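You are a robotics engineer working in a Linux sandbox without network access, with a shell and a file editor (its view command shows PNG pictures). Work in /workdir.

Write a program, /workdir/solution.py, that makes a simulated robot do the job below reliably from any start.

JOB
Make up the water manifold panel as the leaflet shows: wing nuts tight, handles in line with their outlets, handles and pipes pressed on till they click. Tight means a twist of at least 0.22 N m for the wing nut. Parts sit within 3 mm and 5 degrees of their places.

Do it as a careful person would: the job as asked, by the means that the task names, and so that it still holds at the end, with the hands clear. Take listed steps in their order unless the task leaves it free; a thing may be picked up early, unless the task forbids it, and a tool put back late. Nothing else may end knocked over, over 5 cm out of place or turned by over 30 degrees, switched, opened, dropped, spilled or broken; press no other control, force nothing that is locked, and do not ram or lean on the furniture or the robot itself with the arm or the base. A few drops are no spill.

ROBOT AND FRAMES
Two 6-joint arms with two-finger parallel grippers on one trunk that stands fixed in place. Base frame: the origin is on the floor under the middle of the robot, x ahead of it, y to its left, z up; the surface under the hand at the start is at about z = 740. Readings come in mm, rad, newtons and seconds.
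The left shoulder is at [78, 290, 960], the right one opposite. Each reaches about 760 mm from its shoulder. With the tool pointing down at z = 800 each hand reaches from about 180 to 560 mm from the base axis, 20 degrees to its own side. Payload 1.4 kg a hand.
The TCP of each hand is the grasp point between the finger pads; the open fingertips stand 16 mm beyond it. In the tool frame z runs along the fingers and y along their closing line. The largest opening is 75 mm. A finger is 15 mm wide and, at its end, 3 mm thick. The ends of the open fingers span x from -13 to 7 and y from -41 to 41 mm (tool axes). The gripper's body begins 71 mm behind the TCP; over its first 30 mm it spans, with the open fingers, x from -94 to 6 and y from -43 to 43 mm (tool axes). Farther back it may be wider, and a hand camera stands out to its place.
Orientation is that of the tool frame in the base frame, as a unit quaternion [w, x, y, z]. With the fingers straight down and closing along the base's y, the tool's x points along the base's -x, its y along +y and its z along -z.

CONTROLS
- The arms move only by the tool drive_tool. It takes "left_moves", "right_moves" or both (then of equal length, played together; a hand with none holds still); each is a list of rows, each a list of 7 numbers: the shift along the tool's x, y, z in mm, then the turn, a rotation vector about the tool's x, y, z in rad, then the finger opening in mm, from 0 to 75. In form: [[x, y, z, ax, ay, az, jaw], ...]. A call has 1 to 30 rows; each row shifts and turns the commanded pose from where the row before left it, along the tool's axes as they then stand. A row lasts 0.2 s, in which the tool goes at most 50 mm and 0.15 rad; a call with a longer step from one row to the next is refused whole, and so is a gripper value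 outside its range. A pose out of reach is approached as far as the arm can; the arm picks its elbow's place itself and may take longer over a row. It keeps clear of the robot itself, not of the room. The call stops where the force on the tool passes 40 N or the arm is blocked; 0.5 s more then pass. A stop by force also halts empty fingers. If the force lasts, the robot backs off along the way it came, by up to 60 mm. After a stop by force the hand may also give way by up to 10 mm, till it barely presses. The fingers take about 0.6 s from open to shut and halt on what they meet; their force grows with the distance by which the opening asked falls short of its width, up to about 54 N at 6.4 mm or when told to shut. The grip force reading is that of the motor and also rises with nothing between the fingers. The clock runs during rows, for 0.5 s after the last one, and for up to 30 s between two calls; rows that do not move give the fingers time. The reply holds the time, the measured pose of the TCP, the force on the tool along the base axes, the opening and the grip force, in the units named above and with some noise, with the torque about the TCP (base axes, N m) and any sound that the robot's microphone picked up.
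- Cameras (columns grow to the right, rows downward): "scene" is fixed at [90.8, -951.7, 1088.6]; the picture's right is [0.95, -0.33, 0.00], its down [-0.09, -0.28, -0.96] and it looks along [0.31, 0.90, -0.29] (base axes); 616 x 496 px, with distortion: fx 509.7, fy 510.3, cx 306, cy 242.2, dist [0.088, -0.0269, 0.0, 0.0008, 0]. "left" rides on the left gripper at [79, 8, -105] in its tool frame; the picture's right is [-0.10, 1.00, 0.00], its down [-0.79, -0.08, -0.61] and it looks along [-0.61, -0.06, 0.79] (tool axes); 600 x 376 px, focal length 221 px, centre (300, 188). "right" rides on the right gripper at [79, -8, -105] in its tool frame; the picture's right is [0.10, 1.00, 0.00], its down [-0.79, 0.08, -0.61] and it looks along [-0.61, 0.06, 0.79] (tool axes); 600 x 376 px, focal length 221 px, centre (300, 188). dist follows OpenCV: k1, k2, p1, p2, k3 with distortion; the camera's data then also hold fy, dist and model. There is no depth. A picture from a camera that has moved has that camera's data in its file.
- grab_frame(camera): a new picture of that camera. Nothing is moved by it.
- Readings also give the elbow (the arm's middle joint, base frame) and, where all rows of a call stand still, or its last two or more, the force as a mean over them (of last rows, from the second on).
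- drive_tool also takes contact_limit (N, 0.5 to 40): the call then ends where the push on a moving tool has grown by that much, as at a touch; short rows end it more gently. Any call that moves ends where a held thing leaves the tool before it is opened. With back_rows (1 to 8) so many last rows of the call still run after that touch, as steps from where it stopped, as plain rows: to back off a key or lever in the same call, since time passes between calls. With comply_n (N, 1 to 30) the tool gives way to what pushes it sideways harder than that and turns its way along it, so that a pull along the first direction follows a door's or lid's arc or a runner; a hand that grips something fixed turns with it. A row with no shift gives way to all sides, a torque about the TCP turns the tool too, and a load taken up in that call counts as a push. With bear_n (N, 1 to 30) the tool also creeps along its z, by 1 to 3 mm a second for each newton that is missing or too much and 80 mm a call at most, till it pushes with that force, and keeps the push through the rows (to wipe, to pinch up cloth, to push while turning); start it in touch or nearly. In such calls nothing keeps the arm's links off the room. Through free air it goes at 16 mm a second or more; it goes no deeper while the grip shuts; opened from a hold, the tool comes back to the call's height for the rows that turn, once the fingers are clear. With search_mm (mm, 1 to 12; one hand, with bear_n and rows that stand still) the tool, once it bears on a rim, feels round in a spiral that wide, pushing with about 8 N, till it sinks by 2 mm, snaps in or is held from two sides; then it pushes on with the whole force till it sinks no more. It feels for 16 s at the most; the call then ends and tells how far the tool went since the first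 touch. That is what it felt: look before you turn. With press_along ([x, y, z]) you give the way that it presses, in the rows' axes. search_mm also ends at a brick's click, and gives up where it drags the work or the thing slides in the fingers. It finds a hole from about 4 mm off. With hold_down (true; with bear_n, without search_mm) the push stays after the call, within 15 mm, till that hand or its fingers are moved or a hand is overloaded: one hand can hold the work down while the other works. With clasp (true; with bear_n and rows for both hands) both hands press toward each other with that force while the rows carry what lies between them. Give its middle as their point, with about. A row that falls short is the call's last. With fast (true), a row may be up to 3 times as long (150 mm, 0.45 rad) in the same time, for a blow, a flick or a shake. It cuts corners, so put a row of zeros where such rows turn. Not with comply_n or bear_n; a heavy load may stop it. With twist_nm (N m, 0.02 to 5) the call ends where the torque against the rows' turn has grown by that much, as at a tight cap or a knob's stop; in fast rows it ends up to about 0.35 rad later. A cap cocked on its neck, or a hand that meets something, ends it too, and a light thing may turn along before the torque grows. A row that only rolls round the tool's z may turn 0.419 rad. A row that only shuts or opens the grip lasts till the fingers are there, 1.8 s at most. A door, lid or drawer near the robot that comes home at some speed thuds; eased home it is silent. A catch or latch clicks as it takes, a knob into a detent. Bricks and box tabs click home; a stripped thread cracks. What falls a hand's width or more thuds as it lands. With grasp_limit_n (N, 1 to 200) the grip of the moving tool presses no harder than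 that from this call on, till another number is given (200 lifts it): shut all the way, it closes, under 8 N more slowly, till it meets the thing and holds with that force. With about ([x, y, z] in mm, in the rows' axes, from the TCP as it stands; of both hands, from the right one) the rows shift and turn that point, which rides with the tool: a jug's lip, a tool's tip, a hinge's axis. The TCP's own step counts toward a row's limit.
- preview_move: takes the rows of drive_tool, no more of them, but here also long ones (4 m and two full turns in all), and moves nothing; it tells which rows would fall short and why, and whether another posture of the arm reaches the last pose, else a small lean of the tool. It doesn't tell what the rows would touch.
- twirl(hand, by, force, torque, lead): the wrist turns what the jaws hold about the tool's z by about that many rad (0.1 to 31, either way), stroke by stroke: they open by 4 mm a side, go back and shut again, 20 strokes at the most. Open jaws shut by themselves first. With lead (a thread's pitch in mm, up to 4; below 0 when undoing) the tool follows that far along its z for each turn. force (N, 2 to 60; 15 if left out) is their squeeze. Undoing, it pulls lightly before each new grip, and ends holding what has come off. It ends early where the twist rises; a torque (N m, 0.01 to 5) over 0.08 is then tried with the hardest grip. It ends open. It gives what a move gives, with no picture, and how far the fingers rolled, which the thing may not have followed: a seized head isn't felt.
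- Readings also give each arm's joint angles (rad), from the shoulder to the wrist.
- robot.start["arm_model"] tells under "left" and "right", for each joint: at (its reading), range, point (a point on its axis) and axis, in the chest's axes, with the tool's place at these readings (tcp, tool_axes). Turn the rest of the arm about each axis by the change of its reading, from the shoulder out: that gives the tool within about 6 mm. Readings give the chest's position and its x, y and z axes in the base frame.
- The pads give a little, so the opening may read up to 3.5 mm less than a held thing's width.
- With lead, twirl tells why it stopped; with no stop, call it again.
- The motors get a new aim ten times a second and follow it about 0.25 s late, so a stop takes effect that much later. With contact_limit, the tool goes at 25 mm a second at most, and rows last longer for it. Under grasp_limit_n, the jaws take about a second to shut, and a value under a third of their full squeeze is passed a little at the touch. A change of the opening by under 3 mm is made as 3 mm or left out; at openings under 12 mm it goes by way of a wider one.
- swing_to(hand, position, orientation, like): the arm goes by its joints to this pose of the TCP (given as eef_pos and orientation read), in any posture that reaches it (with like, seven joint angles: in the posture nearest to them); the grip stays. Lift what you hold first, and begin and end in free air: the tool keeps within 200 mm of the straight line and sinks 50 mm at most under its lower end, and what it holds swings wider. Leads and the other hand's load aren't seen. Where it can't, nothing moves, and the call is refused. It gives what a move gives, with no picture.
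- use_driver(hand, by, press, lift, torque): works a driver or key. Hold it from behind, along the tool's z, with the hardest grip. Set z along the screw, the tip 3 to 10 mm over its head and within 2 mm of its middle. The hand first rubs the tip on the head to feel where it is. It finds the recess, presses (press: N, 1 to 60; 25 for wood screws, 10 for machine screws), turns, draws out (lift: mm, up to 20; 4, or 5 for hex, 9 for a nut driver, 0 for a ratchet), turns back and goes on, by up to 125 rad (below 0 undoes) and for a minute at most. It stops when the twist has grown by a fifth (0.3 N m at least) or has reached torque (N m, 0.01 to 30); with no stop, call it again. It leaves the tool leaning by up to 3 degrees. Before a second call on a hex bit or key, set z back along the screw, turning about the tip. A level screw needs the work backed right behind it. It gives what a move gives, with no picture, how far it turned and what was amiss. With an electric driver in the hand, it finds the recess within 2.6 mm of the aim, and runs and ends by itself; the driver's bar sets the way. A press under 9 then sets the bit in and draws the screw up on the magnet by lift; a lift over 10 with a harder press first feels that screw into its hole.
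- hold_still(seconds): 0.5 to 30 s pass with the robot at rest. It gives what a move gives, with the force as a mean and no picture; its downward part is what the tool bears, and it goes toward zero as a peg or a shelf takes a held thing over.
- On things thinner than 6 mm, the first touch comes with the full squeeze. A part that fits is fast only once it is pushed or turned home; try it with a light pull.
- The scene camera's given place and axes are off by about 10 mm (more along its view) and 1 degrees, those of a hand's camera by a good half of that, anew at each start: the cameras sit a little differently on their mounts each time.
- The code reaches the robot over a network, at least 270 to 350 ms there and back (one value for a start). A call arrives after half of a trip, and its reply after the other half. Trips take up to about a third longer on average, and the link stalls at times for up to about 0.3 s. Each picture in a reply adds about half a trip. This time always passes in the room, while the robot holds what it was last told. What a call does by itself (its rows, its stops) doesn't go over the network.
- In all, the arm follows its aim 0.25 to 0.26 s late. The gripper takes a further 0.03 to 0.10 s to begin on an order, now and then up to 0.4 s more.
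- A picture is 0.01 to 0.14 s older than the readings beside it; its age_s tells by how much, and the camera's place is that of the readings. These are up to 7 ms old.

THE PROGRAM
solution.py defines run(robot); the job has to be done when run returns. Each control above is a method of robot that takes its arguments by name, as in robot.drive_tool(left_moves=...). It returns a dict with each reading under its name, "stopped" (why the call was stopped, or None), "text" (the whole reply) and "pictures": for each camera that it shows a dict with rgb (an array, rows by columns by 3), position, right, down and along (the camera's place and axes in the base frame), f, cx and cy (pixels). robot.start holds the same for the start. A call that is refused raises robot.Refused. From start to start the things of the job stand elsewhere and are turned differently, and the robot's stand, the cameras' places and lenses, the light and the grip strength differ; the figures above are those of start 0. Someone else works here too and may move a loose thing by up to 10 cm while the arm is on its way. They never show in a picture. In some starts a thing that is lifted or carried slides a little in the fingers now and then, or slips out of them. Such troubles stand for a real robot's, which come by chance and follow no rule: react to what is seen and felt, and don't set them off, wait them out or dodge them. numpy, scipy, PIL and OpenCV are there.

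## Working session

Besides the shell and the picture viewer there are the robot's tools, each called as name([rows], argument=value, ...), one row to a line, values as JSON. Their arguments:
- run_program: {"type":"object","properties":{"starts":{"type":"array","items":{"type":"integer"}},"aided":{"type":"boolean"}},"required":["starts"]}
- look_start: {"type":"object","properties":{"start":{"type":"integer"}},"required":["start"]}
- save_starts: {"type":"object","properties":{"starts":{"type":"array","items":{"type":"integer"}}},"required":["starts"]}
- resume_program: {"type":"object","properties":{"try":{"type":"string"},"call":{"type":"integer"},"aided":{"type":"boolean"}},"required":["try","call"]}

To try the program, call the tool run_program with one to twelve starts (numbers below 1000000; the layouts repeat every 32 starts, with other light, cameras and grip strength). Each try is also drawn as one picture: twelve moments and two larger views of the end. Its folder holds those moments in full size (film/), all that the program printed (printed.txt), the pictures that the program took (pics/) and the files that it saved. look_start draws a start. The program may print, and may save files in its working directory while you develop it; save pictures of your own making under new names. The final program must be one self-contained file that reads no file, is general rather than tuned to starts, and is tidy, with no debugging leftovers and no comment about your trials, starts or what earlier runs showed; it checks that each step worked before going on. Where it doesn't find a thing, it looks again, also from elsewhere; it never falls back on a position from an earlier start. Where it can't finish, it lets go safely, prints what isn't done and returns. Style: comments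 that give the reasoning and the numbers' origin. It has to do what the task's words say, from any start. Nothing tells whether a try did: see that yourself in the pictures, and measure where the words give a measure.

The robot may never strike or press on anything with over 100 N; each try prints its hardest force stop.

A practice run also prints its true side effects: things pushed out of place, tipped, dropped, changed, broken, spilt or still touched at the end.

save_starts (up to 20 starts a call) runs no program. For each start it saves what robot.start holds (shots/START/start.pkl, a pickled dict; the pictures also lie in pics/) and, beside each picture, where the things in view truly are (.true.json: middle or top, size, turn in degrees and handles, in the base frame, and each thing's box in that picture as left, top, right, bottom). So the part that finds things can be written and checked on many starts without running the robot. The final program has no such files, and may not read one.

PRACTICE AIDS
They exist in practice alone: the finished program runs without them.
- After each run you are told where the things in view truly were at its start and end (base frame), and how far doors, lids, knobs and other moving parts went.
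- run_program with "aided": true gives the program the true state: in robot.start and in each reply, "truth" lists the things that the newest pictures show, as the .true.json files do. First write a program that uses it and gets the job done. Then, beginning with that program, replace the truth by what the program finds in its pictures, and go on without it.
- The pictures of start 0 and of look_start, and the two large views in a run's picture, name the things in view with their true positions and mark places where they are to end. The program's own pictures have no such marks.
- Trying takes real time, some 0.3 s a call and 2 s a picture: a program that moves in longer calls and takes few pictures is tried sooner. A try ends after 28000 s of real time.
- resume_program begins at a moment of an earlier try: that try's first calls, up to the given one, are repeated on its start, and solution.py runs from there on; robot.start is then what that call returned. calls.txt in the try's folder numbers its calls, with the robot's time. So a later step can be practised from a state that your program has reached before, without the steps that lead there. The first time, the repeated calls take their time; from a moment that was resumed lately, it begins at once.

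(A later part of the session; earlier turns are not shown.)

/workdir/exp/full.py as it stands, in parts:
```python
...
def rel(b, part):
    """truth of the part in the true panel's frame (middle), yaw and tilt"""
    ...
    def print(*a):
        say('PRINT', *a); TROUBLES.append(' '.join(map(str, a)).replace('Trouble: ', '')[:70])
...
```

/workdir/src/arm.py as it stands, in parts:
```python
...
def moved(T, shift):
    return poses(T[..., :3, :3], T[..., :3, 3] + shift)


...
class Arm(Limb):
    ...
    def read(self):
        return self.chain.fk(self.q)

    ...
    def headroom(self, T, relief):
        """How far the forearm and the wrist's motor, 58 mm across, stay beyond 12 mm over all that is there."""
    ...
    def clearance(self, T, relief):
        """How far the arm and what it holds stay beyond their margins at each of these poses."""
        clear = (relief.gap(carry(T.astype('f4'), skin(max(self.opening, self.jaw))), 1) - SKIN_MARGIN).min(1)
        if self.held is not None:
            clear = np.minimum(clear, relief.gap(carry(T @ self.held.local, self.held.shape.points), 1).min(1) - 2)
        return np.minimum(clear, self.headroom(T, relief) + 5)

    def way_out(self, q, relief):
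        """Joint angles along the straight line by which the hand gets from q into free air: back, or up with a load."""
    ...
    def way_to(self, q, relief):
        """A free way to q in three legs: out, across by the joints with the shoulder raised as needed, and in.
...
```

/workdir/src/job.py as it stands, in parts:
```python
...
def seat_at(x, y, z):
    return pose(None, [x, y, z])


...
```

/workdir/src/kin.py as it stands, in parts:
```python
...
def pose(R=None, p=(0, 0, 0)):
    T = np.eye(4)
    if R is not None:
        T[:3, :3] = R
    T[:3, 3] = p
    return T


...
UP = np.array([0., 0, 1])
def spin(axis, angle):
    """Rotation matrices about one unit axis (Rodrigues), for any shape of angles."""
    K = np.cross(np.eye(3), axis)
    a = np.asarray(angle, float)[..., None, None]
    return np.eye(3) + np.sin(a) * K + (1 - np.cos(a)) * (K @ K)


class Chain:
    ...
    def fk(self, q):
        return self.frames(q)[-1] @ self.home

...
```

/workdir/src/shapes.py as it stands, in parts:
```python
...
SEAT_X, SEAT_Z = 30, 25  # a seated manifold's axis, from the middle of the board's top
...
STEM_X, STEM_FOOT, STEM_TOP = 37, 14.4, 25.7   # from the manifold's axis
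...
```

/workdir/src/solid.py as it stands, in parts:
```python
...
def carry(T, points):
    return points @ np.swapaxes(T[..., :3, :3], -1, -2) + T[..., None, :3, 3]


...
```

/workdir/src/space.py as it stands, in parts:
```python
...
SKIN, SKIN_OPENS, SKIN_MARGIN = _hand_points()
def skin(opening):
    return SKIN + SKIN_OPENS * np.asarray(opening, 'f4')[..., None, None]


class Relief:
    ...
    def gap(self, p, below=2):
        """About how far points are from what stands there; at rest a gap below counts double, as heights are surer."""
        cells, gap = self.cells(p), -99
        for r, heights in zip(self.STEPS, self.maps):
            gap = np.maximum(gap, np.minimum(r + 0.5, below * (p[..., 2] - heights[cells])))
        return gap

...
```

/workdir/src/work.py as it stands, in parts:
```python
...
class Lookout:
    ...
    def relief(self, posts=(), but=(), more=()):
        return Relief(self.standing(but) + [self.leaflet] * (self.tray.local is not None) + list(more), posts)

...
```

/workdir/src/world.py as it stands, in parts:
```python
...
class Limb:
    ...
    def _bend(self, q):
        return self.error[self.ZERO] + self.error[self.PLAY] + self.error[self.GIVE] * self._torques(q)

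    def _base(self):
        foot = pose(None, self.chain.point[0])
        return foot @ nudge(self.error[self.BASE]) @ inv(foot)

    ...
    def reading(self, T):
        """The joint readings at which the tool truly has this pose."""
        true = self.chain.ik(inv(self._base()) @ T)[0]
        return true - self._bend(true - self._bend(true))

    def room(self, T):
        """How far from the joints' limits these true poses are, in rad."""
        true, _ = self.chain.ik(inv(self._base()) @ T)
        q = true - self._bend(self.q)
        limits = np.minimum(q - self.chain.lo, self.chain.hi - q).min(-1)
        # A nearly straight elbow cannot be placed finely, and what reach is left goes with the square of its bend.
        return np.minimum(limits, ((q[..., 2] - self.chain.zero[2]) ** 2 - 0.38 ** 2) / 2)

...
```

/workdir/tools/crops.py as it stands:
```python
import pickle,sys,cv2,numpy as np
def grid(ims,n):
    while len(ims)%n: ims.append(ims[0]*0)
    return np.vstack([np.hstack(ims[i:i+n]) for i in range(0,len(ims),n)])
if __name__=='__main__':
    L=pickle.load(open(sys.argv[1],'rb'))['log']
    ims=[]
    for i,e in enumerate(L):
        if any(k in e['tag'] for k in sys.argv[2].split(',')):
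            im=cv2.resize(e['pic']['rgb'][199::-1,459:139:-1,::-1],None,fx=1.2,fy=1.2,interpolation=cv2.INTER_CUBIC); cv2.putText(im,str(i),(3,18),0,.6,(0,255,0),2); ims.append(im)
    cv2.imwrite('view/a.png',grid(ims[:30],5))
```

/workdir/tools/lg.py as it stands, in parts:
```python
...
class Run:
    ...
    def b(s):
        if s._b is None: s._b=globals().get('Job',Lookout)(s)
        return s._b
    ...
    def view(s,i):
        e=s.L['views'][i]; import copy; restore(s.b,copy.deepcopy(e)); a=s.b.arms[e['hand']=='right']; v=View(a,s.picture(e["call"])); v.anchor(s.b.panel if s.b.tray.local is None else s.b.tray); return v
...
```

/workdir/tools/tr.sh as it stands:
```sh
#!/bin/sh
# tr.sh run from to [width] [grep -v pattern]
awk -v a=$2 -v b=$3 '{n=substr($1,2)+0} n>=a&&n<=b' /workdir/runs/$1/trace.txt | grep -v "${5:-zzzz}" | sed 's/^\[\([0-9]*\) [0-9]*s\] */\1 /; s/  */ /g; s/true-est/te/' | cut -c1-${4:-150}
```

run_program(starts=[17,20,21,22,25,26,27,13], aided=true)

```text
start 17: the program ran to its end; ended at 3129 s after 1457 calls; force stops 0; side effects: none; picture: runs/035_start17/film.png
truly, at the start (base frame, mm): manifold panel middle [449.0, -202.0, 796.0], turned -88.0 degrees; hot manifold middle [498.0, -422.0, 779.0], turned -178.0 degrees; clamp bar middle [400.0, -534.0, 760.0], turned 2.0 degrees; cold manifold middle [481.0, 23.0, 779.0], turned 2.0 degrees; clamp bar middle [373.0, 126.0, 760.0], turned 2.0 degrees; wing nut middle [341.0, -577.0, 761.0], turned 96.0 degrees; red valve handle middle [328.0, -387.0, 763.0], turned -88.0 degrees; red pipe stub middle [587.0, -541.0, 799.0], turned -88.0 degrees; red valve handle middle [317.0, -453.0, 763.0], turned -89.0 degrees; red pipe stub middle [527.0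, -544.0, 799.0], turned -88.0 degrees; red valve handle middle [353.0, -524.0, 763.0], turned -65.0 degrees; red pipe stub middle [467.0, -546.0, 799.0], turned -88.0 degrees; wing nut middle [330.0, 159.0, 761.0], turned -76.0 degrees; blue valve handle middle [279.0, -301.0, 758.0], turned -77.0 degrees; blue pipe stub middle [560.0, 148.0, 799.0], turned -88.0 degrees; blue valve handle middle [286.0, 1.0, 763.0], turned -66.0 degrees
truly, at the end (base frame, mm): manifold panel middle [448.0, -201.0, 796.0], turned -88.0 degrees; hot manifold middle [514.0, -192.0, 803.0], turned -88.0 degrees; clamp bar middle [451.0, -293.0, 818.0], turned 92.0 degrees; cold manifold middle [382.0, -197.0, 803.0], turned 92.0 degrees; clamp bar middle [445.0, -108.0, 818.0], turned -88.0 degrees; wing nut middle [445.0, -109.0, 834.0], turned -36.0 degrees; red valve handle middle [518.0, -248.0, 820.0], turned -88.0 degrees; red pipe stub middle [557.0, -196.0, 854.0], turned -33.0 degrees; red valve handle middle [514.0, -148.0, 820.0], turned -87.0 degrees; red pipe stub middle [555.0, -146.0, 854.0], turned -44.0 degrees; red valve handle middle [516.0, -198.0, 820.0], turned -87.0 degrees; red pipe stub middle [559.0, -246.0, 854.0], turned -56.0 degrees; wing nut middle [452.0, -293.0, 834.0], turned 91.0 degrees; blue valve handle middle [381.0, -203.0, 820.0], turned -88.0 degrees; blue pipe stub middle [340.0, -205.0, 854.0], turned -101.0 degrees; blue valve handle middle [380.0, -153.0, 820.0], turned -88.0 degrees
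2 troubles: the clamp bar is not right on its seat; the blue pipe has turned in the fingers too far to be put in place; The panel is made up.

start 20: the program ran to its end; ended at 3089 s after 1427 calls; force stops 0; side effects: none; picture: runs/035_start20/film.png
truly, at the start (base frame, mm): manifold panel middle [492.0, -67.0, 796.0], turned -89.0 degrees; hot manifold middle [536.0, -290.0, 779.0], turned -179.0 degrees; clamp bar middle [434.0, -398.0, 760.0], turned 1.0 degrees; cold manifold middle [531.0, 156.0, 779.0], turned 1.0 degrees; clamp bar middle [427.0, 262.0, 760.0], turned 1.0 degrees; wing nut middle [371.0, -424.0, 764.0], turned -89.0 degrees; red valve handle middle [366.0, -249.0, 763.0], turned -89.0 degrees; red pipe stub middle [621.0, -411.0, 799.0], turned -89.0 degrees; red valve handle middle [356.0, -296.0, 763.0], turned -74.0 degrees; red pipe stub middle [561.0, -412.0, 799.0], turned -89.0 degrees; red valve handle middle [331.0, -345.0, 763.0], turned -170.0 degrees; red pipe stub middle [501.0, -412.0, 799.0], turned -89.0 degrees; wing nut middle [390.0, 275.0, 761.0], turned 111.0 degrees; blue valve handle middle [315.0, -108.0, 754.0], turned -86.0 degrees; blue pipe stub middle [614.0, 279.0, 799.0], turned -89.0 degrees; blue valve handle middle [317.0, 62.0, 748.0], turned 66.0 degrees
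truly, at the end (base frame, mm): manifold panel middle [493.0, -67.0, 796.0], turned -90.0 degrees; hot manifold middle [558.0, -61.0, 803.0], turned -90.0 degrees; clamp bar middle [494.0, -160.0, 818.0], turned 90.0 degrees; cold manifold middle [427.0, -61.0, 803.0], turned 90.0 degrees; clamp bar middle [492.0, 25.0, 818.0], turned 90.0 degrees; wing nut middle [493.0, -159.0, 834.0], turned -37.0 degrees; red valve handle middle [559.0, -67.0, 820.0], turned -89.0 degrees; red pipe stub middle [600.0, -16.0, 854.0], turned -32.0 degrees; red valve handle middle [560.0, -117.0, 820.0], turned -90.0 degrees; red pipe stub middle [600.0, -66.0, 854.0], turned -44.0 degrees; red valve handle middle [559.0, -17.0, 820.0], turned -89.0 degrees; red pipe stub middle [601.0, -116.0, 854.0], turned -42.0 degrees; wing nut middle [492.0, 25.0, 834.0], turned -32.0 degrees; blue valve handle middle [426.0, -117.0, 820.0], turned -90.0 degrees; blue pipe stub middle [385.0, -118.0, 854.0], turned -149.0 degrees; blue valve handle middle [426.0, -17.0, 820.0], turned -90.0 degrees
0 troubles: The panel is made up.

start 21: the program ran to its end; ended at 2711 s after 1270 calls; force stops 0; side effects: none; picture: runs/035_start21/film.png
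truly, at the start (base frame, mm): manifold panel middle [440.0, -90.0, 796.0], turned -90.0 degrees; hot manifold middle [481.0, -313.0, 779.0], turned 180.0 degrees; clamp bar middle [287.0, -366.0, 760.0], turned 2.0 degrees; cold manifold middle [481.0, 133.0, 779.0], turned 0.0 degrees; clamp bar middle [378.0, 240.0, 760.0], turned 0.0 degrees; wing nut middle [411.0, -441.0, 761.0], turned 77.0 degrees; red valve handle middle [328.0, -331.0, 763.0], turned -177.0 degrees; red pipe stub middle [565.0, -435.0, 799.0], turned -90.0 degrees; red valve handle middle [252.0, -47.0, 748.0], turned -149.0 degrees; red pipe stub middle [505.0, -435.0, 799.0], turned -90.0 degrees; red valve handle middle [282.0, -207.0, 763.0], turned 12.0 degrees; red pipe stub middle [445.0, -435.0, 799.0], turned -90.0 degrees; wing nut middle [315.0, 265.0, 764.0], turned -90.0 degrees; blue valve handle middle [312.0, 90.0, 763.0], turned -90.0 degrees; blue pipe stub middle [565.0, 255.0, 799.0], turned -90.0 degrees; blue valve handle middle [287.0, 211.0, 763.0], turned 68.0 degrees
truly, at the end (base frame, mm): manifold panel middle [439.0, -89.0, 796.0], turned -90.0 degrees; hot manifold middle [506.0, -83.0, 803.0], turned -90.0 degrees; clamp bar middle [438.0, -182.0, 818.0], turned 89.0 degrees; cold manifold middle [374.0, -83.0, 803.0], turned 89.0 degrees; clamp bar middle [439.0, 3.0, 818.0], turned 89.0 degrees; wing nut middle [440.0, 3.0, 834.0], turned 35.0 degrees; red valve handle middle [506.0, -139.0, 820.0], turned -90.0 degrees; red pipe stub middle [548.0, -40.0, 854.0], turned -31.0 degrees; red valve handle middle [507.0, -39.0, 820.0], turned -90.0 degrees; red pipe stub middle [548.0, -90.0, 854.0], turned -59.0 degrees; red valve handle middle [507.0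, -89.0, 820.0], turned -91.0 degrees; red pipe stub middle [547.0, -140.0, 854.0], turned -76.0 degrees; wing nut middle [439.0, -181.0, 834.0], turned 92.0 degrees; blue valve handle middle [372.0, -139.0, 820.0], turned -91.0 degrees; blue pipe stub middle [331.0, -139.0, 854.0], turned -139.0 degrees; blue valve handle middle [373.0, -39.0, 820.0], turned 90.0 degrees
0 troubles: The panel is made up.

start 22: the program ran to its end; ended at 3246 s after 1530 calls; force stops 0; side effects: none; picture: runs/035_start22/film.png
truly, at the start (base frame, mm): manifold panel middle [488.0, -103.0, 796.0], turned -88.0 degrees; hot manifold middle [536.0, -324.0, 779.0], turned -178.0 degrees; clamp bar middle [437.0, -435.0, 760.0], turned 2.0 degrees; cold manifold middle [522.0, 121.0, 779.0], turned 2.0 degrees; clamp bar middle [445.0, 199.0, 760.0], turned 90.0 degrees; wing nut middle [342.0, -440.0, 761.0], turned 8.0 degrees; red valve handle middle [339.0, -319.0, 763.0], turned 163.0 degrees; red pipe stub middle [624.0, -444.0, 799.0], turned -88.0 degrees; red valve handle middle [359.0, -389.0, 763.0], turned -12.0 degrees; red pipe stub middle [564.0, -446.0, 799.0], turned -88.0 degrees; red valve handle middle [524.0, -407.0, 763.0], turned -81.0 degrees; red pipe stub middle [504.0, -448.0, 799.0], turned -88.0 degrees; wing nut middle [369.0, 256.0, 761.0], turned -115.0 degrees; blue valve handle middle [354.0, 73.0, 763.0], turned -88.0 degrees; blue pipe stub middle [602.0, 246.0, 799.0], turned -88.0 degrees; blue valve handle middle [315.0, -104.0, 759.0], turned 94.0 degrees
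truly, at the end (base frame, mm): manifold panel middle [489.0, -101.0, 796.0], turned -88.0 degrees; hot manifold middle [555.0, -93.0, 803.0], turned -88.0 degrees; clamp bar middle [492.0, -194.0, 818.0], turned 91.0 degrees; cold manifold middle [424.0, -98.0, 803.0], turned 91.0 degrees; clamp bar middle [487.0, -9.0, 818.0], turned 91.0 degrees; wing nut middle [492.0, -193.0, 834.0], turned 75.0 degrees; red valve handle middle [555.0, -49.0, 820.0], turned 91.0 degrees; red pipe stub middle [596.0, -48.0, 854.0], turned -32.0 degrees; red valve handle middle [557.0, -149.0, 820.0], turned 92.0 degrees; red pipe stub middle [597.0, -98.0, 854.0], turned -40.0 degrees; red valve handle middle [556.0, -99.0, 820.0], turned -88.0 degrees; red pipe stub middle [598.0, -148.0, 854.0], turned 78.0 degrees; wing nut middle [487.0, -9.0, 834.0], turned -81.0 degrees; blue valve handle middle [424.0, -154.0, 820.0], turned -88.0 degrees; blue pipe stub middle [382.0, -105.0, 854.0], turned -134.0 degrees; blue valve handle middle [423.0, -104.0, 820.0], turned -88.0 degrees
1 troubles: the blue pipe has turned in the fingers too far to be put in place; The panel is made up.

start 25: the program ran to its end; ended at 2160 s after 981 calls; force stops 0; side effects: manifold red handle1 is still touched; picture: runs/035_start25/film.png
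truly, at the start (base frame, mm): manifold panel middle [489.0, -111.0, 796.0], turned -91.0 degrees; hot manifold middle [527.0, -334.0, 779.0], turned 179.0 degrees; clamp bar middle [423.0, -440.0, 760.0], turned -1.0 degrees; cold manifold middle [532.0, 111.0, 779.0], turned -1.0 degrees; clamp bar middle [430.0, 220.0, 760.0], turned -1.0 degrees; wing nut middle [322.0, -491.0, 761.0], turned 24.0 degrees; red valve handle middle [336.0, -111.0, 763.0], turned 177.0 degrees; red pipe stub middle [610.0, -457.0, 799.0], turned -91.0 degrees; red valve handle middle [339.0, -303.0, 763.0], turned 178.0 degrees; red pipe stub middle [550.0, -456.0, 799.0], turned -91.0 degrees; red valve handle middle [375.0, -283.0, 763.0], turned -6.0 degrees; red pipe stub middle [490.0, -456.0, 799.0], turned -91.0 degrees; wing nut middle [367.0, 226.0, 761.0], turned 81.0 degrees; blue valve handle middle [363.0, 70.0, 763.0], turned -91.0 degrees; blue pipe stub middle [617.0, 233.0, 799.0], turned -91.0 degrees; blue valve handle middle [346.0, 113.0, 763.0], turned -39.0 degrees
truly, at the end (base frame, mm): manifold panel middle [489.0, -110.0, 796.0], turned -91.0 degrees; hot manifold middle [555.0, -105.0, 803.0], turned -91.0 degrees; clamp bar middle [487.0, -203.0, 818.0], turned 89.0 degrees; cold manifold middle [423.0, -102.0, 803.0], turned 89.0 degrees; clamp bar middle [490.0, -18.0, 818.0], turned 89.0 degrees; wing nut middle [487.0, -202.0, 834.0], turned 134.0 degrees; red valve handle middle [337.0, -111.0, 797.0], turned 176.0 degrees; red pipe stub middle [610.0, -457.0, 799.0], turned -91.0 degrees; red valve handle middle [556.0, -111.0, 820.0], turned 89.0 degrees; red pipe stub middle [550.0, -456.0, 799.0], turned -91.0 degrees; red valve handle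 middle [555.0, -161.0, 820.0], turned -91.0 degrees; red pipe stub middle [490.0, -456.0, 799.0], turned -91.0 degrees; wing nut middle [490.0, -18.0, 834.0], turned -73.0 degrees; blue valve handle middle [363.0, 71.0, 763.0], turned -91.0 degrees; blue pipe stub middle [617.0, 233.0, 799.0], turned -91.0 degrees; blue valve handle middle [346.0, 113.0, 763.0], turned -39.0 degrees
ABORTED
13 troubles: the cold manifold is not where I thought; no free way for the right arm; no free way for the right arm; no free way for the right arm; no free way for the right arm; no free way for the right arm; no free way for the right arm; no free way for the right arm

start 26: the program ran to its end; ended at 2957 s after 1315 calls; force stops 0; side effects: none; picture: runs/035_start26/film.png
truly, at the start (base frame, mm): manifold panel middle [447.0, -68.0, 796.0], turned -89.0 degrees; hot manifold middle [491.0, -290.0, 779.0], turned -179.0 degrees; clamp bar middle [390.0, -399.0, 760.0], turned 1.0 degrees; cold manifold middle [484.0, 155.0, 779.0], turned 1.0 degrees; clamp bar middle [379.0, 261.0, 760.0], turned 1.0 degrees; wing nut middle [508.0, -441.0, 761.0], turned -8.0 degrees; red valve handle middle [342.0, -435.0, 763.0], turned -53.0 degrees; red pipe stub middle [577.0, -411.0, 799.0], turned -89.0 degrees; red valve handle middle [327.0, -251.0, 763.0], turned -57.0 degrees; red pipe stub middle [517.0, -412.0, 799.0], turned -89.0 degrees; red valve handle middle [279.0, -352.0, 759.0], turned -80.0 degrees; red pipe stub middle [457.0, -413.0, 799.0], turned -89.0 degrees; wing nut middle [327.0, 295.0, 761.0], turned -121.0 degrees; blue valve handle middle [268.0, 64.0, 755.0], turned -106.0 degrees; blue pipe stub middle [566.0, 279.0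, 799.0], turned -89.0 degrees; blue valve handle middle [315.0, 165.0, 763.0], turned -89.0 degrees
truly, at the end (base frame, mm): manifold panel middle [448.0, -67.0, 796.0], turned -89.0 degrees; hot manifold middle [514.0, -59.0, 803.0], turned -89.0 degrees; clamp bar middle [448.0, -160.0, 818.0], turned -90.0 degrees; cold manifold middle [382.0, -62.0, 803.0], turned 91.0 degrees; clamp bar middle [446.0, 24.0, 818.0], turned 91.0 degrees; wing nut middle [449.0, -159.0, 834.0], turned 79.0 degrees; red valve handle middle [516.0, -115.0, 820.0], turned -89.0 degrees; red pipe stub middle [555.0, -15.0, 854.0], turned -44.0 degrees; red valve handle middle [515.0, -65.0, 820.0], turned -89.0 degrees; red pipe stub middle [556.0, -65.0, 854.0], turned -63.0 degrees; red valve handle middle [514.0, -15.0, 820.0], turned 91.0 degrees; red pipe stub middle [557.0, -115.0, 854.0], turned -47.0 degrees; wing nut middle [446.0, 25.0, 834.0], turned -84.0 degrees; blue valve handle middle [381.0, -68.0, 820.0], turned 93.0 degrees; blue pipe stub middle [341.0, -119.0, 854.0], turned -113.0 degrees; blue valve handle middle [381.0, -18.0, 820.0], turned -89.0 degrees
0 troubles: The panel is made up.

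start 27: the program ran to its end; ended at 3908 s after 1834 calls; force stops 0; side effects: none; picture: runs/035_start27/film.png
truly, at the start (base frame, mm): manifold panel middle [490.0, -90.0, 796.0], turned -90.0 degrees; hot manifold middle [531.0, -313.0, 779.0], turned 180.0 degrees; clamp bar middle [428.0, -420.0, 760.0], turned 0.0 degrees; cold manifold middle [515.0, 116.0, 779.0], turned 0.0 degrees; clamp bar middle [464.0, 239.0, 760.0], turned -179.0 degrees; wing nut middle [365.0, -445.0, 764.0], turned -90.0 degrees; red valve handle middle [378.0, -273.0, 763.0], turned 107.0 degrees; red pipe stub middle [615.0, -435.0, 799.0], turned -90.0 degrees; red valve handle middle [316.0, -71.0, 758.0], turned 82.0 degrees; red pipe stub middle [555.0, -435.0, 799.0], turned -90.0 degrees; red valve handle middle [628.0, -390.0, 763.0], turned -86.0 degrees; red pipe stub middle [495.0, -435.0, 799.0], turned -90.0 degrees; wing nut middle [365.0, 265.0, 764.0], turned -90.0 degrees; blue valve handle middle [329.0, 70.0, 763.0], turned -11.0 degrees; blue pipe stub middle [615.0, 255.0, 799.0], turned -90.0 degrees; blue valve handle middle [362.0, 145.0, 763.0], turned -90.0 degrees
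truly, at the end (base frame, mm): manifold panel middle [491.0, -88.0, 796.0], turned -90.0 degrees; hot manifold middle [557.0, -83.0, 803.0], turned -90.0 degrees; clamp bar middle [490.0, -181.0, 818.0], turned 90.0 degrees; cold manifold middle [426.0, -82.0, 803.0], turned 90.0 degrees; clamp bar middle [491.0, 4.0, 818.0], turned 89.0 degrees; wing nut middle [491.0, -180.0, 834.0], turned 87.0 degrees; red valve handle middle [558.0, -139.0, 820.0], turned 89.0 degrees; red pipe stub middle [600.0, -40.0, 854.0], turned -144.0 degrees; red valve handle middle [559.0, -39.0, 820.0], turned 90.0 degrees; red pipe stub middle [599.0, -90.0, 854.0], turned -24.0 degrees; red valve handle middle [558.0, -89.0, 820.0], turned -88.0 degrees; red pipe stub middle [599.0, -140.0, 854.0], turned -3.0 degrees; wing nut middle [492.0, 4.0, 834.0], turned -36.0 degrees; blue valve handle middle [424.0, -138.0, 820.0], turned -91.0 degrees; blue pipe stub middle [383.0, -138.0, 854.0], turned -149.0 degrees; blue valve handle middle [425.0, -38.0, 820.0], turned -91.0 degrees
6 troubles: the clamp bar is not where I thought; no free way for the left arm; no free way for the left arm; the clamp bar has turned in the fingers too far to be put in place; the red pipe does not go onto its seat; the red pipe lies otherwise than I planned for; The panel is made up.

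start 13: the program ran to its end; ended at 3355 s after 1521 calls; force stops 0; side effects: none; picture: runs/035_start13/film.png
truly, at the start (base frame, mm): manifold panel middle [538.0, -225.0, 796.0], turned -90.0 degrees; hot manifold middle [579.0, -448.0, 779.0], turned -180.0 degrees; clamp bar middle [477.0, -555.0, 760.0], turned 0.0 degrees; cold manifold middle [578.0, -2.0, 779.0], turned 0.0 degrees; clamp bar middle [475.0, 105.0, 760.0], turned 0.0 degrees; wing nut middle [516.0, -530.0, 761.0], turned 174.0 degrees; red valve handle middle [362.0, -320.0, 755.0], turned -120.0 degrees; red pipe stub middle [664.0, -570.0, 799.0], turned -90.0 degrees; red valve handle middle [418.0, -444.0, 763.0], turned 96.0 degrees; red pipe stub middle [604.0, -570.0, 799.0], turned -90.0 degrees; red valve handle middle [378.0, -481.0, 763.0], turned -76.0 degrees; red pipe stub middle [544.0, -570.0, 799.0], turned -90.0 degrees; wing nut middle [435.0, 129.0, 761.0], turned -160.0 degrees; blue valve handle middle [364.0, -247.0, 758.0], turned 82.0 degrees; blue pipe stub middle [662.0, 120.0, 799.0], turned -90.0 degrees; blue valve handle middle [376.0, -10.0, 763.0], turned -97.0 degrees
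truly, at the end (base frame, mm): manifold panel middle [540.0, -224.0, 796.0], turned -90.0 degrees; hot manifold middle [606.0, -217.0, 803.0], turned -90.0 degrees; clamp bar middle [540.0, -131.0, 818.0], turned 90.0 degrees; cold manifold middle [475.0, -216.0, 803.0], turned 90.0 degrees; clamp bar middle [540.0, -316.0, 818.0], turned -90.0 degrees; wing nut middle [540.0, -132.0, 834.0], turned -2.0 degrees; red valve handle middle [607.0, -173.0, 820.0], turned 90.0 degrees; red pipe stub middle [648.0, -173.0, 854.0], turned -40.0 degrees; red valve handle middle [607.0, -273.0, 820.0], turned 90.0 degrees; red pipe stub middle [648.0, -223.0, 854.0], turned -43.0 degrees; red valve handle middle [607.0, -223.0, 820.0], turned -90.0 degrees; red pipe stub middle [648.0, -273.0, 854.0], turned -59.0 degrees; wing nut middle [540.0, -316.0, 834.0], turned 66.0 degrees; blue valve handle middle [473.0, -172.0, 820.0], turned 90.0 degrees; blue pipe stub middle [432.0, -223.0, 854.0], turned -80.0 degrees; blue valve handle middle [473.0, -222.0, 820.0], turned -90.0 degrees
2 troubles: the hot manifold slipped out of the fingers; the cold manifold is not where I thought; The panel is made up.
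```

```bash
cd /workdir; tail -45 runs/035_start25/trace.txt | cut -c1-190; echo; grep -n "PRINT" runs/035_start27/trace.txt | cut -c1-200
```

```text
[943 2577s]  press [-0.6 -0.1  1.9] t0.0 y0.0 push 0 F [-0.18, 0.15, 2.53] 
[944 2585s]  press [-0.   0.2  1.6] t0.0 y0.0 push 7 F [-0.53, -0.16, 7.91] 
[945 2593s]  press [ 0.2 -0.1  0.8] t0.3 y-0.1 push 14 F [2.53, 1.53, 16.33] 
[946 2602s]  press [-0.7  0.1 -0.4] t0.4 y-0.0 push 21 F [-3.13, -1.01, 22.16] 
[947 2610s]  press [-1.5 -0.3 -1.8] t0.5 y0.1 push 21 F [0.36, 0.46, 23.58] 
[948 2619s]  press [-1.5 -0.3 -2.1] t0.2 y-0.0 push 21 F [0.05, 0.37, 24.77] 
[949 2629s]     9 {} [546.7, -110.6, 823.1] F [-4.53, -1.08, 26.25] M [-0.16, -0.34, 0.0] o 15.1  ['heard: snap']
[949 2629s]  press [-2.9 -1.3 -6.5] t0.9 y-0.1 push 28 F [-4.53, -1.08, 26.25] snap
[954 2645s]  look 149 r pan 0.72 redhan 0.74 true-est [-0.7 -0.2 -0.5] yaw 0 tilt 0
[954 2645s] MARK 09
[954 2645s] STEP fit_handle red handle
[954 2647s] ROUTE red handle [ 324. -115.  763.] tilt 1 cost 6.5 right w 16.0 d 12 lean [34. 30.] goal 0 [546. -65. 811.] 2s
[958 2655s]  look 150 r pan 0.86 redhan 0.91 true-est [ 0.5  0.5 -0. ] yaw 88 tilt 0
[959 2658s]  settle r [-0.8 -0.8 -0.2 -0.1  0.2  0.4] lead [ 2. -0.  1. -8.  4.  9.]
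[961 2660s]  look 151 r pan 0.86 redhan 0.92 true-est [ 0.6  0.5 -0.1] yaw 88 tilt 0
[962 2663s]  settle r [-2.1 -2.5 -0.8 -0.1  0.3 -0. ] lead [ 4.  3. -7. -3.  2.  3.]
[963 2665s]  settle r [-0.2 -0.4  0.2 -0.1  0.   0.1] lead [ 0.  1.  1. -4. -1.  2.]
[964 2666s]  grip [-0.2 -0.4  0.2 -0.1  0.   0.1] 14.9
[967 2672s]  look 152 r pan 0.82 redhan 0.87 true-est [-0.1 -0.2  0.6] yaw 87 tilt 8
[968 2675s] PRINT Trouble: no free way for the right arm
[968 2675s] STEP fit_handle blue handle
[970 2679s] PRINT Trouble: no free way for the right arm
[970 2680s] STEP fit_handle blue handle
[971 2682s] PRINT Trouble: no free way for the right arm
[971 2682s] STEP fit_handle blue handle
[972 2684s] PRINT Trouble: no free way for the right arm
[972 2685s] STEP fit_handle red handle
[973 2687s] PRINT Trouble: no free way for the right arm
[973 2687s] STEP fit_handle blue handle
[974 2689s] PRINT Trouble: no free way for the right arm
[974 2689s] STEP fit_handle blue handle
[975 2691s] PRINT Trouble: no free way for the right arm
[975 2692s] STEP fit_handle blue handle
[976 2694s] PRINT Trouble: no free way for the right arm
[976 2694s] STEP fit_handle red handle
[977 2696s] PRINT Trouble: no free way for the right arm
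[977 2696s] STEP fit_handle blue handle
[978 2699s] PRINT Trouble: no free way for the right arm
[978 2699s] STEP fit_handle blue handle
[979 2702s] PRINT Trouble: no free way for the right arm
[979 2702s] STEP fit_handle blue handle
[980 2704s] PRINT Trouble: no free way for the right arm
[980 2704s] STEP fit_handle red handle
[981 2707s] PRINT Trouble: no free way for the right arm
[981 2707s] PRINT calls 981 secs 2707 cpu 277

87:[174 525s] PRINT Trouble: the clamp bar is not where I thought
105:[207 580s] PRINT Trouble: no free way for the left arm
107:[210 586s] PRINT Trouble: no free way for the left arm
195:[348 927s] PRINT Trouble: the clamp bar has turned in the fingers too far to be put in place
824:[1575 4219s] PRINT Trouble: the red pipe does not go onto its seat
935:[1745 4587s] PRINT Trouble: the red pipe lies otherwise than I planned for
997:[1834 4812s] PRINT The panel is made up.
998:[1834 4812s] PRINT calls 1834 secs 4812 cpu 378
```

```bash
cd /workdir; cat src/space.py; cat tools/lg.py
```

```text
# ---------------------------------------------------------------- free space

def _hand_points():
    """Points on the hand's skin, the side to which the jaws move each, and the margin that each wants."""
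    sections = np.vstack([FINGER, [-61, -92, 5, 2.7, 31]])
    rows = []
    for z in (15.5, 13, 10, 6, 2, -3, -8, -14, -20, -27, -34, -40, -47, -54, -61):
        x0, x1, y0, y1 = (np.interp(-z, -sections[:, 0], column) for column in sections.T[1:])
        outline = [(x, y) for x in np.linspace(x0, x1, int((x1 - x0) / (7 - z / 8)) + 2) for y in (y0, y1)]
        # The narrow sides get points too, so that no valve stem slips between them.
        outline += [(x0, y) for y in np.linspace(y0, y1, int((y1 - y0) / 12) + 2)[1:-1]]
        rows += [(x, side * y, z, side) for x, y in outline for side in (1, -1)]
    rows += [(x, y, -71, 0) for x in np.linspace(-94, 6, 7) for y in np.linspace(-43, 43, 7)   # the gripper's body
             if abs(x + 44) > 40 or y % 43 == 0]
    rows += [(x, y, z, 0) for z in (-86, -101) for x in np.linspace(-94, 6, 6) for y in np.linspace(-46, 46, 6)
             if max(abs(x + 44), abs(y)) > 45]
    rows += [(x, y, -110, 0) for x in (18, 32, 46, 60) for y in (-9, 9)]   # the camera's stalk, and the camera
    rows += [(92 + x, y, -116 + z, 0) for x, z in ((-17, 0), (-9, 15), (9, 15), (17, 0), (5, -17))
             for y in (-17, 0, 17)]
    rows += [(38 * np.cos(a) - 44, 38 * np.sin(a), z, 0) for z in (-120, -145, -170, -198)   # the gripper's motor
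             for a in np.arange(10) * np.pi / 5]
    rows = np.array(rows, 'f4')
    # The hand is placed by its tips to about a millimetre, and turned to about three degrees.
    margins = (1 + np.hypot(rows[:, 0] - 1, rows[:, 2] - 15.5) / 17).clip(0, 10)
    return rows[:, :3], rows[:, 3:] * np.array([0, 0.5, 0], 'f4'), margins


SKIN, SKIN_OPENS, SKIN_MARGIN = _hand_points()


def skin(opening):
    return SKIN + SKIN_OPENS * np.asarray(opening, 'f4')[..., None, None]


class Relief:
    """The room as a map of heights on a 1 mm grid, as one arm has to mind it."""
    CORNER, SIZE = np.array([0, -850]), (950, 1500)
    STEPS = np.array([0, 1, 2, 4, 7, 11, 17, 24], 'f4')   # the map is also kept widened by so many mm
    STAND = 165, 862   # the front edge and the top of the plate that carries the arms, by preview_move

    def __init__(self, things, posts=()):
        height = self.height = np.full(self.SIZE, BENCH_Z, 'f4')
        height[:self.STAND[0], 350:1350] = self.STAND[1]
        for thing in things:
            for solid in thing.shape.solids * (not thing.rough):
                self._draw(solid, thing.T)
        for p in posts:   # the other arm's foot and hand
            self._draw(rod(NONE, 2, p[:2], 125, 0, 1400), np.eye(4))
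        maps = [height]
        for r in range(int(self.STEPS[-1])):
            brush = cv2.MORPH_RECT if r % 3 == 1 else cv2.MORPH_CROSS   # in turn, they widen it about evenly
            height = cv2.dilate(height, cv2.getStructuringElement(brush, (3, 3)))
            if r + 1 in self.STEPS:
                maps.append(height)
        self.maps = np.array(maps).reshape(len(maps), -1)

    def _draw(self, solid, T):
        corners, normals = carry(T, solid.corners) - np.append(self.CORNER, 0), solid.normals @ T[:3, :3].T
        low, high = (np.clip(c[:2], 0, self.SIZE).astype(int) for c in (corners.min(0), corners.max(0) + 2))
        patch, up = self.height[low[0]:high[0], low[1]:high[1]], normals[:, 2] > 0.1
        if patch.size:
            hull = cv2.convexHull(np.rint((corners[:, :2] - low)[:, ::-1] * 8).astype('i4'))
            covered = cv2.fillConvexPoly(np.zeros(patch.shape, 'u1'), hull, 1, shift=3) > 0
            x, y = (np.arange(low[k], high[k]) + self.CORNER[k] - T[k, 3] for k in (0, 1))
            faces = [(d - n[0] * x[:, None] - n[1] * y) / n[2] for n, d in zip(normals[up], solid.offsets[up])]
            np.maximum(patch, np.min(faces, 0) + T[2, 3], out=patch, where=covered)

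    def cells(self, p):
        i = np.rint(p[..., :2] - self.CORNER).astype('i4')
        return i[..., 0].clip(0, self.SIZE[0] - 1) * self.SIZE[1] + i[..., 1].clip(0, self.SIZE[1] - 1)

    def top(self, p, step=0):
        return self.maps[step][self.cells(p)]

    def gap(self, p, below=2):
        """About how far points are from what stands there; at rest a gap below counts double, as heights are surer."""
        cells, gap = self.cells(p), -99
        for r, heights in zip(self.STEPS, self.maps):
            gap = np.maximum(gap, np.minimum(r + 0.5, below * (p[..., 2] - heights[cells])))
        return gap

    def slack(self, T, opening):
        """The hand's least gap at each of these poses, as a multiple of the margin that it wants."""
        T, slack = T.astype('f4'), np.zeros(len(T))
        opening = np.broadcast_to(opening, len(T))
        for i in range(0, len(T), 500):
            part = slice(i, i + 500)
            slack[part] = (self.gap(carry(T[part], skin(opening[part]))) / SKIN_MARGIN).min(1)
        return slack

    def hides(self, eyes, p, own=25, step=4):
        """Whether something stands between each eye and its point; so many mm at the point are its own."""
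        way = (eyes - p)[:, None]
        shares = (np.arange(own, 200, 3)[:, None] / np.linalg.norm(way, axis=2, keepdims=True)).clip(0, 1)
        steps = eyes[:, None] - way * (1 - shares)
        return (self.top(steps, step) > steps[..., 2]).any(1)
import sys,os,glob,json; os.chdir('/workdir'); sys.path.insert(0,'tools')
for f in 'head kin solid shapes world find space arm plan work hands job'.split():
    if os.path.exists(f'src/{f}.py'): exec(compile(open(f'src/{f}.py').read(),f'src/{f}.py','exec'))
exec(open('exp/debug.py').read())
from crops import grid
def say(*a): print(*a)
class Run:
    def __init__(s,name):
        s.dir=(glob.glob(f'runs/{name}')+glob.glob(f'runs/{name}*'))[0]; s.L=pickle.load(open(s.dir+'/log.pkl','rb')); s.start=s.L['start']; s._b=None
        s.pics=[c[0] for c in s.L['calls'] if c[1]=='grab_frame']; s.files=sorted((f for f in glob.glob(s.dir+'/pics/*.png') if not os.path.basename(f).startswith('000')),key=lambda f:int(os.path.basename(f).split('_')[0]))[-len(s.pics):]
    @property
    def b(s):
        if s._b is None: s._b=globals().get('Job',Lookout)(s)
        return s._b
    def picture(s,call):
        f=s.files[s.pics.index(call)]; p=json.load(open(f[:-4]+'.json')); p['rgb']=cv2.imread(f)[...,::-1]; return p
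    def view(s,i):
        e=s.L['views'][i]; import copy; restore(s.b,copy.deepcopy(e)); a=s.b.arms[e['hand']=='right']; v=View(a,s.picture(e["call"])); v.anchor(s.b.panel if s.b.tray.local is None else s.b.tray); return v
    def show(s,i,z=3,crop=(170,40,430,230),dots=True):
        v=s.view(i); im=overlay(s.b.world,v,z,crop=crop,dots=dots); cv2.putText(im,str(i),(3,18),0,.6,(255,255,0),2); return im
def overlay(w,v,s=3,things=None,crop=None,dots=True):
    things=things or [t for t in w.things() if t.name!='palm']
    e=Edges(v,things,3); im=cv2.resize(v.rgb[...,::-1],None,fx=s,fy=s,interpolation=cv2.INTER_CUBIC)
    im=(255*(im/255)**.75).astype('u1')
    if len(e.uv) and dots:
        o,sc=e.pick(np.zeros(len(e.uv)),np.ones(len(e.uv)))
        for u,a,b in zip(e.uv,o,sc): cv2.circle(im,tuple(((u+.5)*s).astype(int)),0 if s<3 else 1,(255,0,255) if abs(a)>1 else (0,255,0) if b>.3 else (0,255,255),-1)
    if crop: im=im[int(crop[1]*s):int(crop[3]*s),int(crop[0]*s):int(crop[2]*s)]
    return im[::-1,::-1].copy()
if __name__=='__main__':
    r=Run(sys.argv[1]); I=eval(sys.argv[2]); k=eval('dict(%s)'%(sys.argv[3] if len(sys.argv)>3 else '')); n=k.pop('n',2)
    cv2.imwrite('view/a.png',grid([r.show(i,**k) for i in I],n))
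```

```bash
cd /workdir; cat > /tmp/w1.py <<'EOF'
exec(open("/workdir/tools/lg.py").read().split("if __na"+"me")[0])
r=Run('035_start25'); b=r.b; r.view(152); arm=b.arms[1]; rel=b.relief(arm.other.parked)
print(arm.T.round(2), arm.q, arm.room(arm.T), arm.held.name)
T=moved(arm.T,np.outer(np.arange(0,80,3),UP))
print('clear',arm.clearance(T,rel).round(1)); print('room',arm.room(T).round(2)); print('head',arm.headroom(T,rel).round(1))
g=rel.gap(carry(T.astype('f4'), skin(arm.opening)),1)-SKIN_MARGIN
print([SKIN[k].round().tolist() for k in g.argmin(1)[::3]]); print([carry(T[i],SKIN[k][None])[0].round().tolist() for i,k in list(enumerate(g.argmin(1)))[::3]])
out=arm.way_out(arm.q,rel); print(len(out))
part=arm.held
seat=seat_at(SEAT_X+STEM_X,50,SEAT_Z+STEM_FOOT)
for s in (0,np.pi):
    G=moved(b.panel.T@seat@pose(spin(Z,s))@inv(part.local),35*UP); q=arm.reading(G); print('goal',G[:3,3].round(),q,arm.room(G),arm.clearance(G[None],rel), arm.way_to(q,rel) is not None)
    into=arm.way_out(q,rel)[::-1]; print(len(into))
    t=np.linspace(0,1,121)[:,None]
    for lift,early in [(0, 0)] + [(lift, early) for lift in (0.06, 0.15, 0.3, 0.5) for early in (0, 0.15)]:
        along = np.clip((t - early) / (1 - 2 * early), 0, 1)
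        way = out[-1] + (into[0] - out[-1]) * along
        way[:, 1] -= lift * np.sin(np.pi * np.minimum(np.minimum(t, 1 - t) * 2, 0.5))[:, 0]
        TT = arm._base() @ arm.chain.fk(way + arm._bend(arm.q) * (1 - along) + arm._bend(q) * along)
        print(lift,early,arm.clearance(TT,rel)[::5].round().astype(int), arm.headroom(TT,rel).min().round())
EOF
OMP_NUM_THREADS=1 python3 /tmp/w1.py; sh tools/tr.sh 035_start27 150 260 170
```

```text
[[  -0.18   -0.95    0.26  321.24]
 [  -0.81    0.29    0.5  -120.6 ]
 [  -0.55   -0.12   -0.82  807.29]
 [   0.      0.      0.      1.  ]] [ 0.52  0.14  2.49 -0.06  1.24 -0.68] 0.5631627538652206 red handle
clear [13.  13.2 13.2 13.6 14.2 14.4 14.5 14.5 14.5 14.5 14.5 14.5 14.5 14.5 14.5 14.5 14.5 14.5 14.5 14.5 14.5 14.5 14.5 14.5 14.5 14.5 14.5]
room [0.56 0.57 0.57 0.58 0.58 0.59 0.59 0.6  0.6  0.61 0.62 0.62 0.63 0.63 0.64 0.65 0.65 0.66 0.67 0.67 0.68 0.69 0.7  0.7  0.71 0.72 0.73]
head [135.5 138.4 141.4 144.4 147.4 150.4 153.4 156.4 159.4 162.4 165.4 168.4 171.4 174.4 177.4 180.4 183.4 186.4 189.4 192.4 195.4 198.4 201.4 204.4 207.4 210.4 213.4]
[[5.0, -23.0, -47.0], [5.0, -16.0, -34.0], [101.0, -17.0, -101.0], [101.0, -17.0, -101.0], [101.0, -17.0, -101.0], [101.0, -17.0, -101.0], [101.0, -17.0, -101.0], [101.0, -17.0, -101.0], [101.0, -17.0, -101.0]]
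[[330.0, -155.0, 846.0], [326.0, -147.0, 843.0], [293.0, -259.0, 855.0], [293.0, -259.0, 864.0], [293.0, -259.0, 873.0], [293.0, -259.0, 882.0], [293.0, -259.0, 891.0], [293.0, -259.0, 900.0], [293.0, -259.0, 909.0]]
1
goal [539. -64. 868.] [0.49 0.84 1.1  0.73 1.85 0.72] 0.2932249154534625 [14.5] False
1
0 0 [ 13   4 -10 -36 -34 -32 -24   0  -2  -5   2   2   4   7   9  12  14  14  14  14  14  14  14  14  14] 120.0
0.06 0 [ 13   5 -28 -22 -17  -7   0   6   8  10  14  14  14  14  14  14  14  14  14  14  14  14  14  14  14] 121.0
0.06 0.15 [ 13  13  14   9   5 -19 -16 -10   2   6  10  14  14  14  14  14  14  14  14  14  14  14  14  14  14] 135.0
0.15 0 [ 13   2 -14  -1  11  14  14  14  14  14  14  14  14  14  14  14  14  14  14  14  14  14  14  14  14] 123.0
0.15 0.15 [13  9  9  6  0  8 14 14 14 14 14 14 14 14 14 14 14 14 14 14 14 14 14 14 14] 135.0
0.3 0 [13  0 10 14 14 14 14 14 14 14 14 14 14 14 14 14 14 14 14 14 14 14 14 14 14] 125.0
0.3 0.15 [13  9  6 14 14 14 14 14 14 14 14 14 14 14 14 14 14 14 14 14 14 14 14 14 14] 135.0
0.5 0 [13  1 14 14 14 14 14 14 14 14 14 14 14 14 14 14 14 14 14 14 14 14 14 14 14] 135.0
0.5 0.15 [13  2 14 14 14 14 14 14 14 14 14 14 14 14 14 14 14 14 14 14 14 14 14 14 14] 135.0
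goal [552. -66. 868.] [ 0.41  1.34  0.24  2.    1.29 -2.51] -0.4498599084692505 [14.5] False
2
0 0 [ 13   3 -39 -39 -37 -24 -17 -12  -2  -5  -6  -6  -4  -2   0   2   3   5   6   7   7   8   8  10  11] 111.0
0.06 0 [ 13   2 -29 -25 -14   2   0   6  10  10  14  14  14  14  14  14  14  14  14  14  14  14  14  14  11] 111.0
0.06 0.15 [ 13  13  14   9   5 -21 -17   1   2   6  14  14  14  14  14  14  14  14  14  14  14  14  14  14  11] 111.0
0.15 0 [ 13   0 -16  -2  10  14  14  14  14  14  14  14  14  14  14  14  14  14  14  14  14  14  14  14  11] 111.0
0.15 0.15 [13  9  9  6  0  8 14 14 14 14 14 14 14 14 14 14 14 14 14 14 14 14 14 14 11] 111.0
0.3 0 [ 13 -15   9  14  14  14  14  14  14  14  14  14  14  14  14  14  14  14  14  14  14  14  14  14  11] 111.0
0.3 0.15 [13  9  6 14 14 14 14 14 14 14 14 14 14 14 14 14 14 14 14 14 14 14 14 14 11] 111.0
0.5 0 [13  0 14 14 14 14 14 14 14 14 14 14 14 14 14 14 14 14 14 14 14 14 14 14 11] 111.0
0.5 0.15 [13  2 14 14 14 14 14 14 14 14 14 14 14 14 14 14 14 14 14 14 14 14 14 14 11] 111.0
151 look 33 r pan 0.66 redhan 0.21 colman 0.67 [ 0.7 -4.4 33.5] t1.3 y-0.3 te [-0.1 -0.2 -0.9] yaw 0 tilt 1
152 settle r [-1. -2.2 -1. -0.8 -0.2 0.1] lead [ -2. 4. -9. 3. -16. 1.] trim [0. 0. 0. 0. 0. 0.]
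154 look 34 r pan 0.62 colman 0.65 [-1.3 -2.2 16.9] t0.8 y0.2 te [-0.1 -0. -0.3] yaw 0 tilt 1
155 settle r [-0.3 -2.6 -0.2 -0.7 -0.2 0.2] lead [ 0. 3. -3. -3. -14. 4.] trim [0. 0. 0. 0. 0. 0.]
156 settle r [ 0.4 -1.2 -1.2 -0.2 -0. 0.2] lead [ 1. -4. 4. -3. -4. 5.] trim [ 0. 2. -2. -2. -8. 2.]
157 settle r [ 0.3 0.9 -0.6 -0.2 -0.2 -0.2] lead [-3. 1. -3. 8. -4. -7.] trim [ 1. -1. 0. -3. -11. 6.]
159 look 35 r pan 0.60 colman 0.65 [ 0.2 1.3 12.4] t0.1 y-0.1 te [ 0.4 -0.6 -0.9] yaw 0 tilt 1
160 down [-0.4 -1.5 4.8] t0.2 y-0.2 push 0 F [-3.6, -1.1, -4.2] 
161 down [ 0.1 -0.4 1.9] t0.2 y-0.0 push 0 F [4.2, 0.8, -3.0] 
162 down [ 0.4 -0.2 1.9] t0.3 y-0.1 push 0 F [-5.2, -0.4, -3.9] 
163 down [-0.2 0. 0.6] t0.4 y-0.1 push 3 F [-8.8, -1.2, -1.2] 
165 look 36 r pan 0.61 colman 0.64 [-1.1 -0. 0.1] t0.6 y0.3 te [ 0.7 -0.1 0. ] yaw 0 tilt 0
169 look 37 r pan 0.60 colman 0.67 clabar 0.30 te [-0.1 0.3 -1.5] yaw 0 tilt 0
169 CHECK cold manifold [-0.3 -0.5 0.6] t0.6 y0.1 te [-0.1 0.3 -1.5] yaw 0 tilt 0
169 MARK 03
169 STEP fit_bar clamp bar
169 ROUTE clamp bar [ 443. -417. 760.] tilt 1 cost 2.5 right w 16 d 11.0 lean [1. 0.] goal 1 [ 504. -178. 812.] 1s
174 look 38 r clabar 0.15 true?
174 PRINT Trouble: the clamp bar is not where I thought
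174 STEP fit_bar clamp bar
178 look 39 r clabar 0.19 
182 look 40 r pan 0.85 redpip 0.45 clabar 0.16 
182 search clamp bar [ 445. -415. 760.] -> [ 478. -395. 760.] tilt 0 0.45
182 search clamp bar [ 467. -354. 762.] -> [ 478. -375. 759.] tilt 0 0.58
186 look 41 r pan 0.87 
190 look 42 r 
190 search clamp bar [ 478. -375. 759.] -> [ 476. -375. 760.] tilt 0 0.69
190 ROUTE clamp bar [476. 244. 760.] tilt 1 cost 4.5 left w 16 d 11.0 lean [20. 20.] goal 0 [503. 6. 812.] 4s
196 look 43 l clabar 0.85 te [ 0.3 -0.5 0.2] yaw -89 tilt 0
197 settle l [ 1. -1.2 1.1 -0.1 -0.1 0.1] lead [-2. -1. 6. -4. 1. -3.]
199 look 44 l clabar 0.73 te [ 0.3 -0.7 0.2] yaw -89 tilt 0
200 settle l [ 1.1 -0.2 0.8 -0.1 -0.1 -0. ] lead [ 0. 0. 3. -1. 0. 1.]
201 settle l [ 3.2 -0.2 1.9 -0.1 -0.5 0.1] lead [ 1. 0. 9. -0. -1. -1.]
202 settle l [-0.2 0.5 -0.2 -0. -0.1 0. ] lead [ 1. 2. -4. 4. -0. 1.]
203 grip [-0.2 0.5 -0.2 -0. -0.1 0. ] 15.2
206 look 45 l clabar 0.90 te [ 0.6 -2.3 0.9] yaw -89 tilt 0
207 PRINT Trouble: no free way for the left arm
207 STEP fit_bar clamp bar
210 PRINT Trouble: no free way for the left arm
210 STEP fit_bar clamp bar
215 settle l [-4.2 2.6 -2.5 0.5 1. 0.3] lead [ 2. -4. -3. -12. -4. -2.]
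221 look 46 l pan 0.84 blupip 0.29 clabar 1.00 te [-0.1 -0.5 0.1] yaw -30 tilt 0
225 look 47 l pan 0.82 
229 look 48 l pan 0.77 
229 search clamp bar [481. 156. 760.] -> [482. 156. 760.] tilt 0 0.73
229 ROUTE clamp bar [482. 156. 760.] tilt 0 cost 3.0 left w 16 d 11.0 lean [20. 20.] goal 0 [503. 6. 812.] 2s
233 look 49 l pan 0.83 clabar 1.00 te [-0.2 -0.4 0.3] yaw -30 tilt 0
234 settle l [ 0.2 -0.5 1.4 0. -0.1 0.1] lead [-2. 3. 1. -2. -2. -3.]
236 look 50 l pan 0.82 blupip 0.42 clabar 1.00 te [-0.2 -0.4 0.3] yaw -30 tilt 0
237 settle l [ 1.5 -0.3 2.1 0.1 -0.1 0.1] lead [-0. 1. 7. -7. -2. -2.]
238 settle l [-1.9 1.8 -0.1 0.1 0.1 0.1] lead [ 2. 5. -9. 2. -1. 1.]
239 settle l [ 0.4 0.3 0.3 0.1 -0.1 0. ] lead [ 0. 1. -0. 1. -2. 0.]
240 grip [ 0.4 0.3 0.3 0.1 -0.1 0. ] 15.2
243 look 51 l pan 0.85 blupip 0.27 clabar 0.98 te [ 0.4 -0.2 -0.6] yaw -30 tilt 1
247 look 52 l pan 0.76 clabar 0.81 [-4.6 -3.8 49.2] t1.0 y-0.7 te [-0.5 -0.3 -0.1] yaw -1 tilt 1
248 settle l [-2.1 -0.3 -0.5 -0.1 0.5 0.1] lead [-1. -1. 1. -7. 6. -4.]
250 look 53 l pan 0.80 clabar 0.86 [-2.3 -0.6 36.2] t0.6 y0.1 te [-0.7 -0.4 -0. ] yaw 0 tilt 1
251 settle l [-2.6 0.8 -0.9 0.2 0.7 0.1] lead [ -1. -2. 1. -12. 3. -4.]
252 settle l [-1.4 -0.3 -0.2 0. 0.2 -0. ] lead [-2. 1. -2. -3. 1. -2.]
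253 settle l [-2.6 2.9 -2.9 0.3 0.8 0.2] lead [ 3. -1. -9. -6. 4. -1.]
254 settle l [-2.3 0.9 -0.9 0.3 0.4 -0.1] lead [-1. 1. -4. -6. 1. 0.]
256 look 54 l pan 0.80 clabar 0.86 [-2.2 1.5 29.4] t0.5 y0.1 te [-0.8 -0.5 -0.3] yaw 0 tilt 1
257 settle l [-1.9 0.9 -1.5 0.2 0.5 -0. ] lead [-0. -0. -5. -3. 3. 0.]
258 settle l [-1.3 0.6 -1.4 0.1 0.3 -0.1] lead [ 0. -0. -4. -0. 3. 1.]
259 settle l [-3.1 2.6 -1.1 0.4 0.8 -0. ] lead [ 2. 2. -6. -11. 4. 1.]
260 settle l [-0.8 -0.1 -0.7 0.2 0.3 -0.2] lead [-1. -5. 7. -8. 2. 2.]
```

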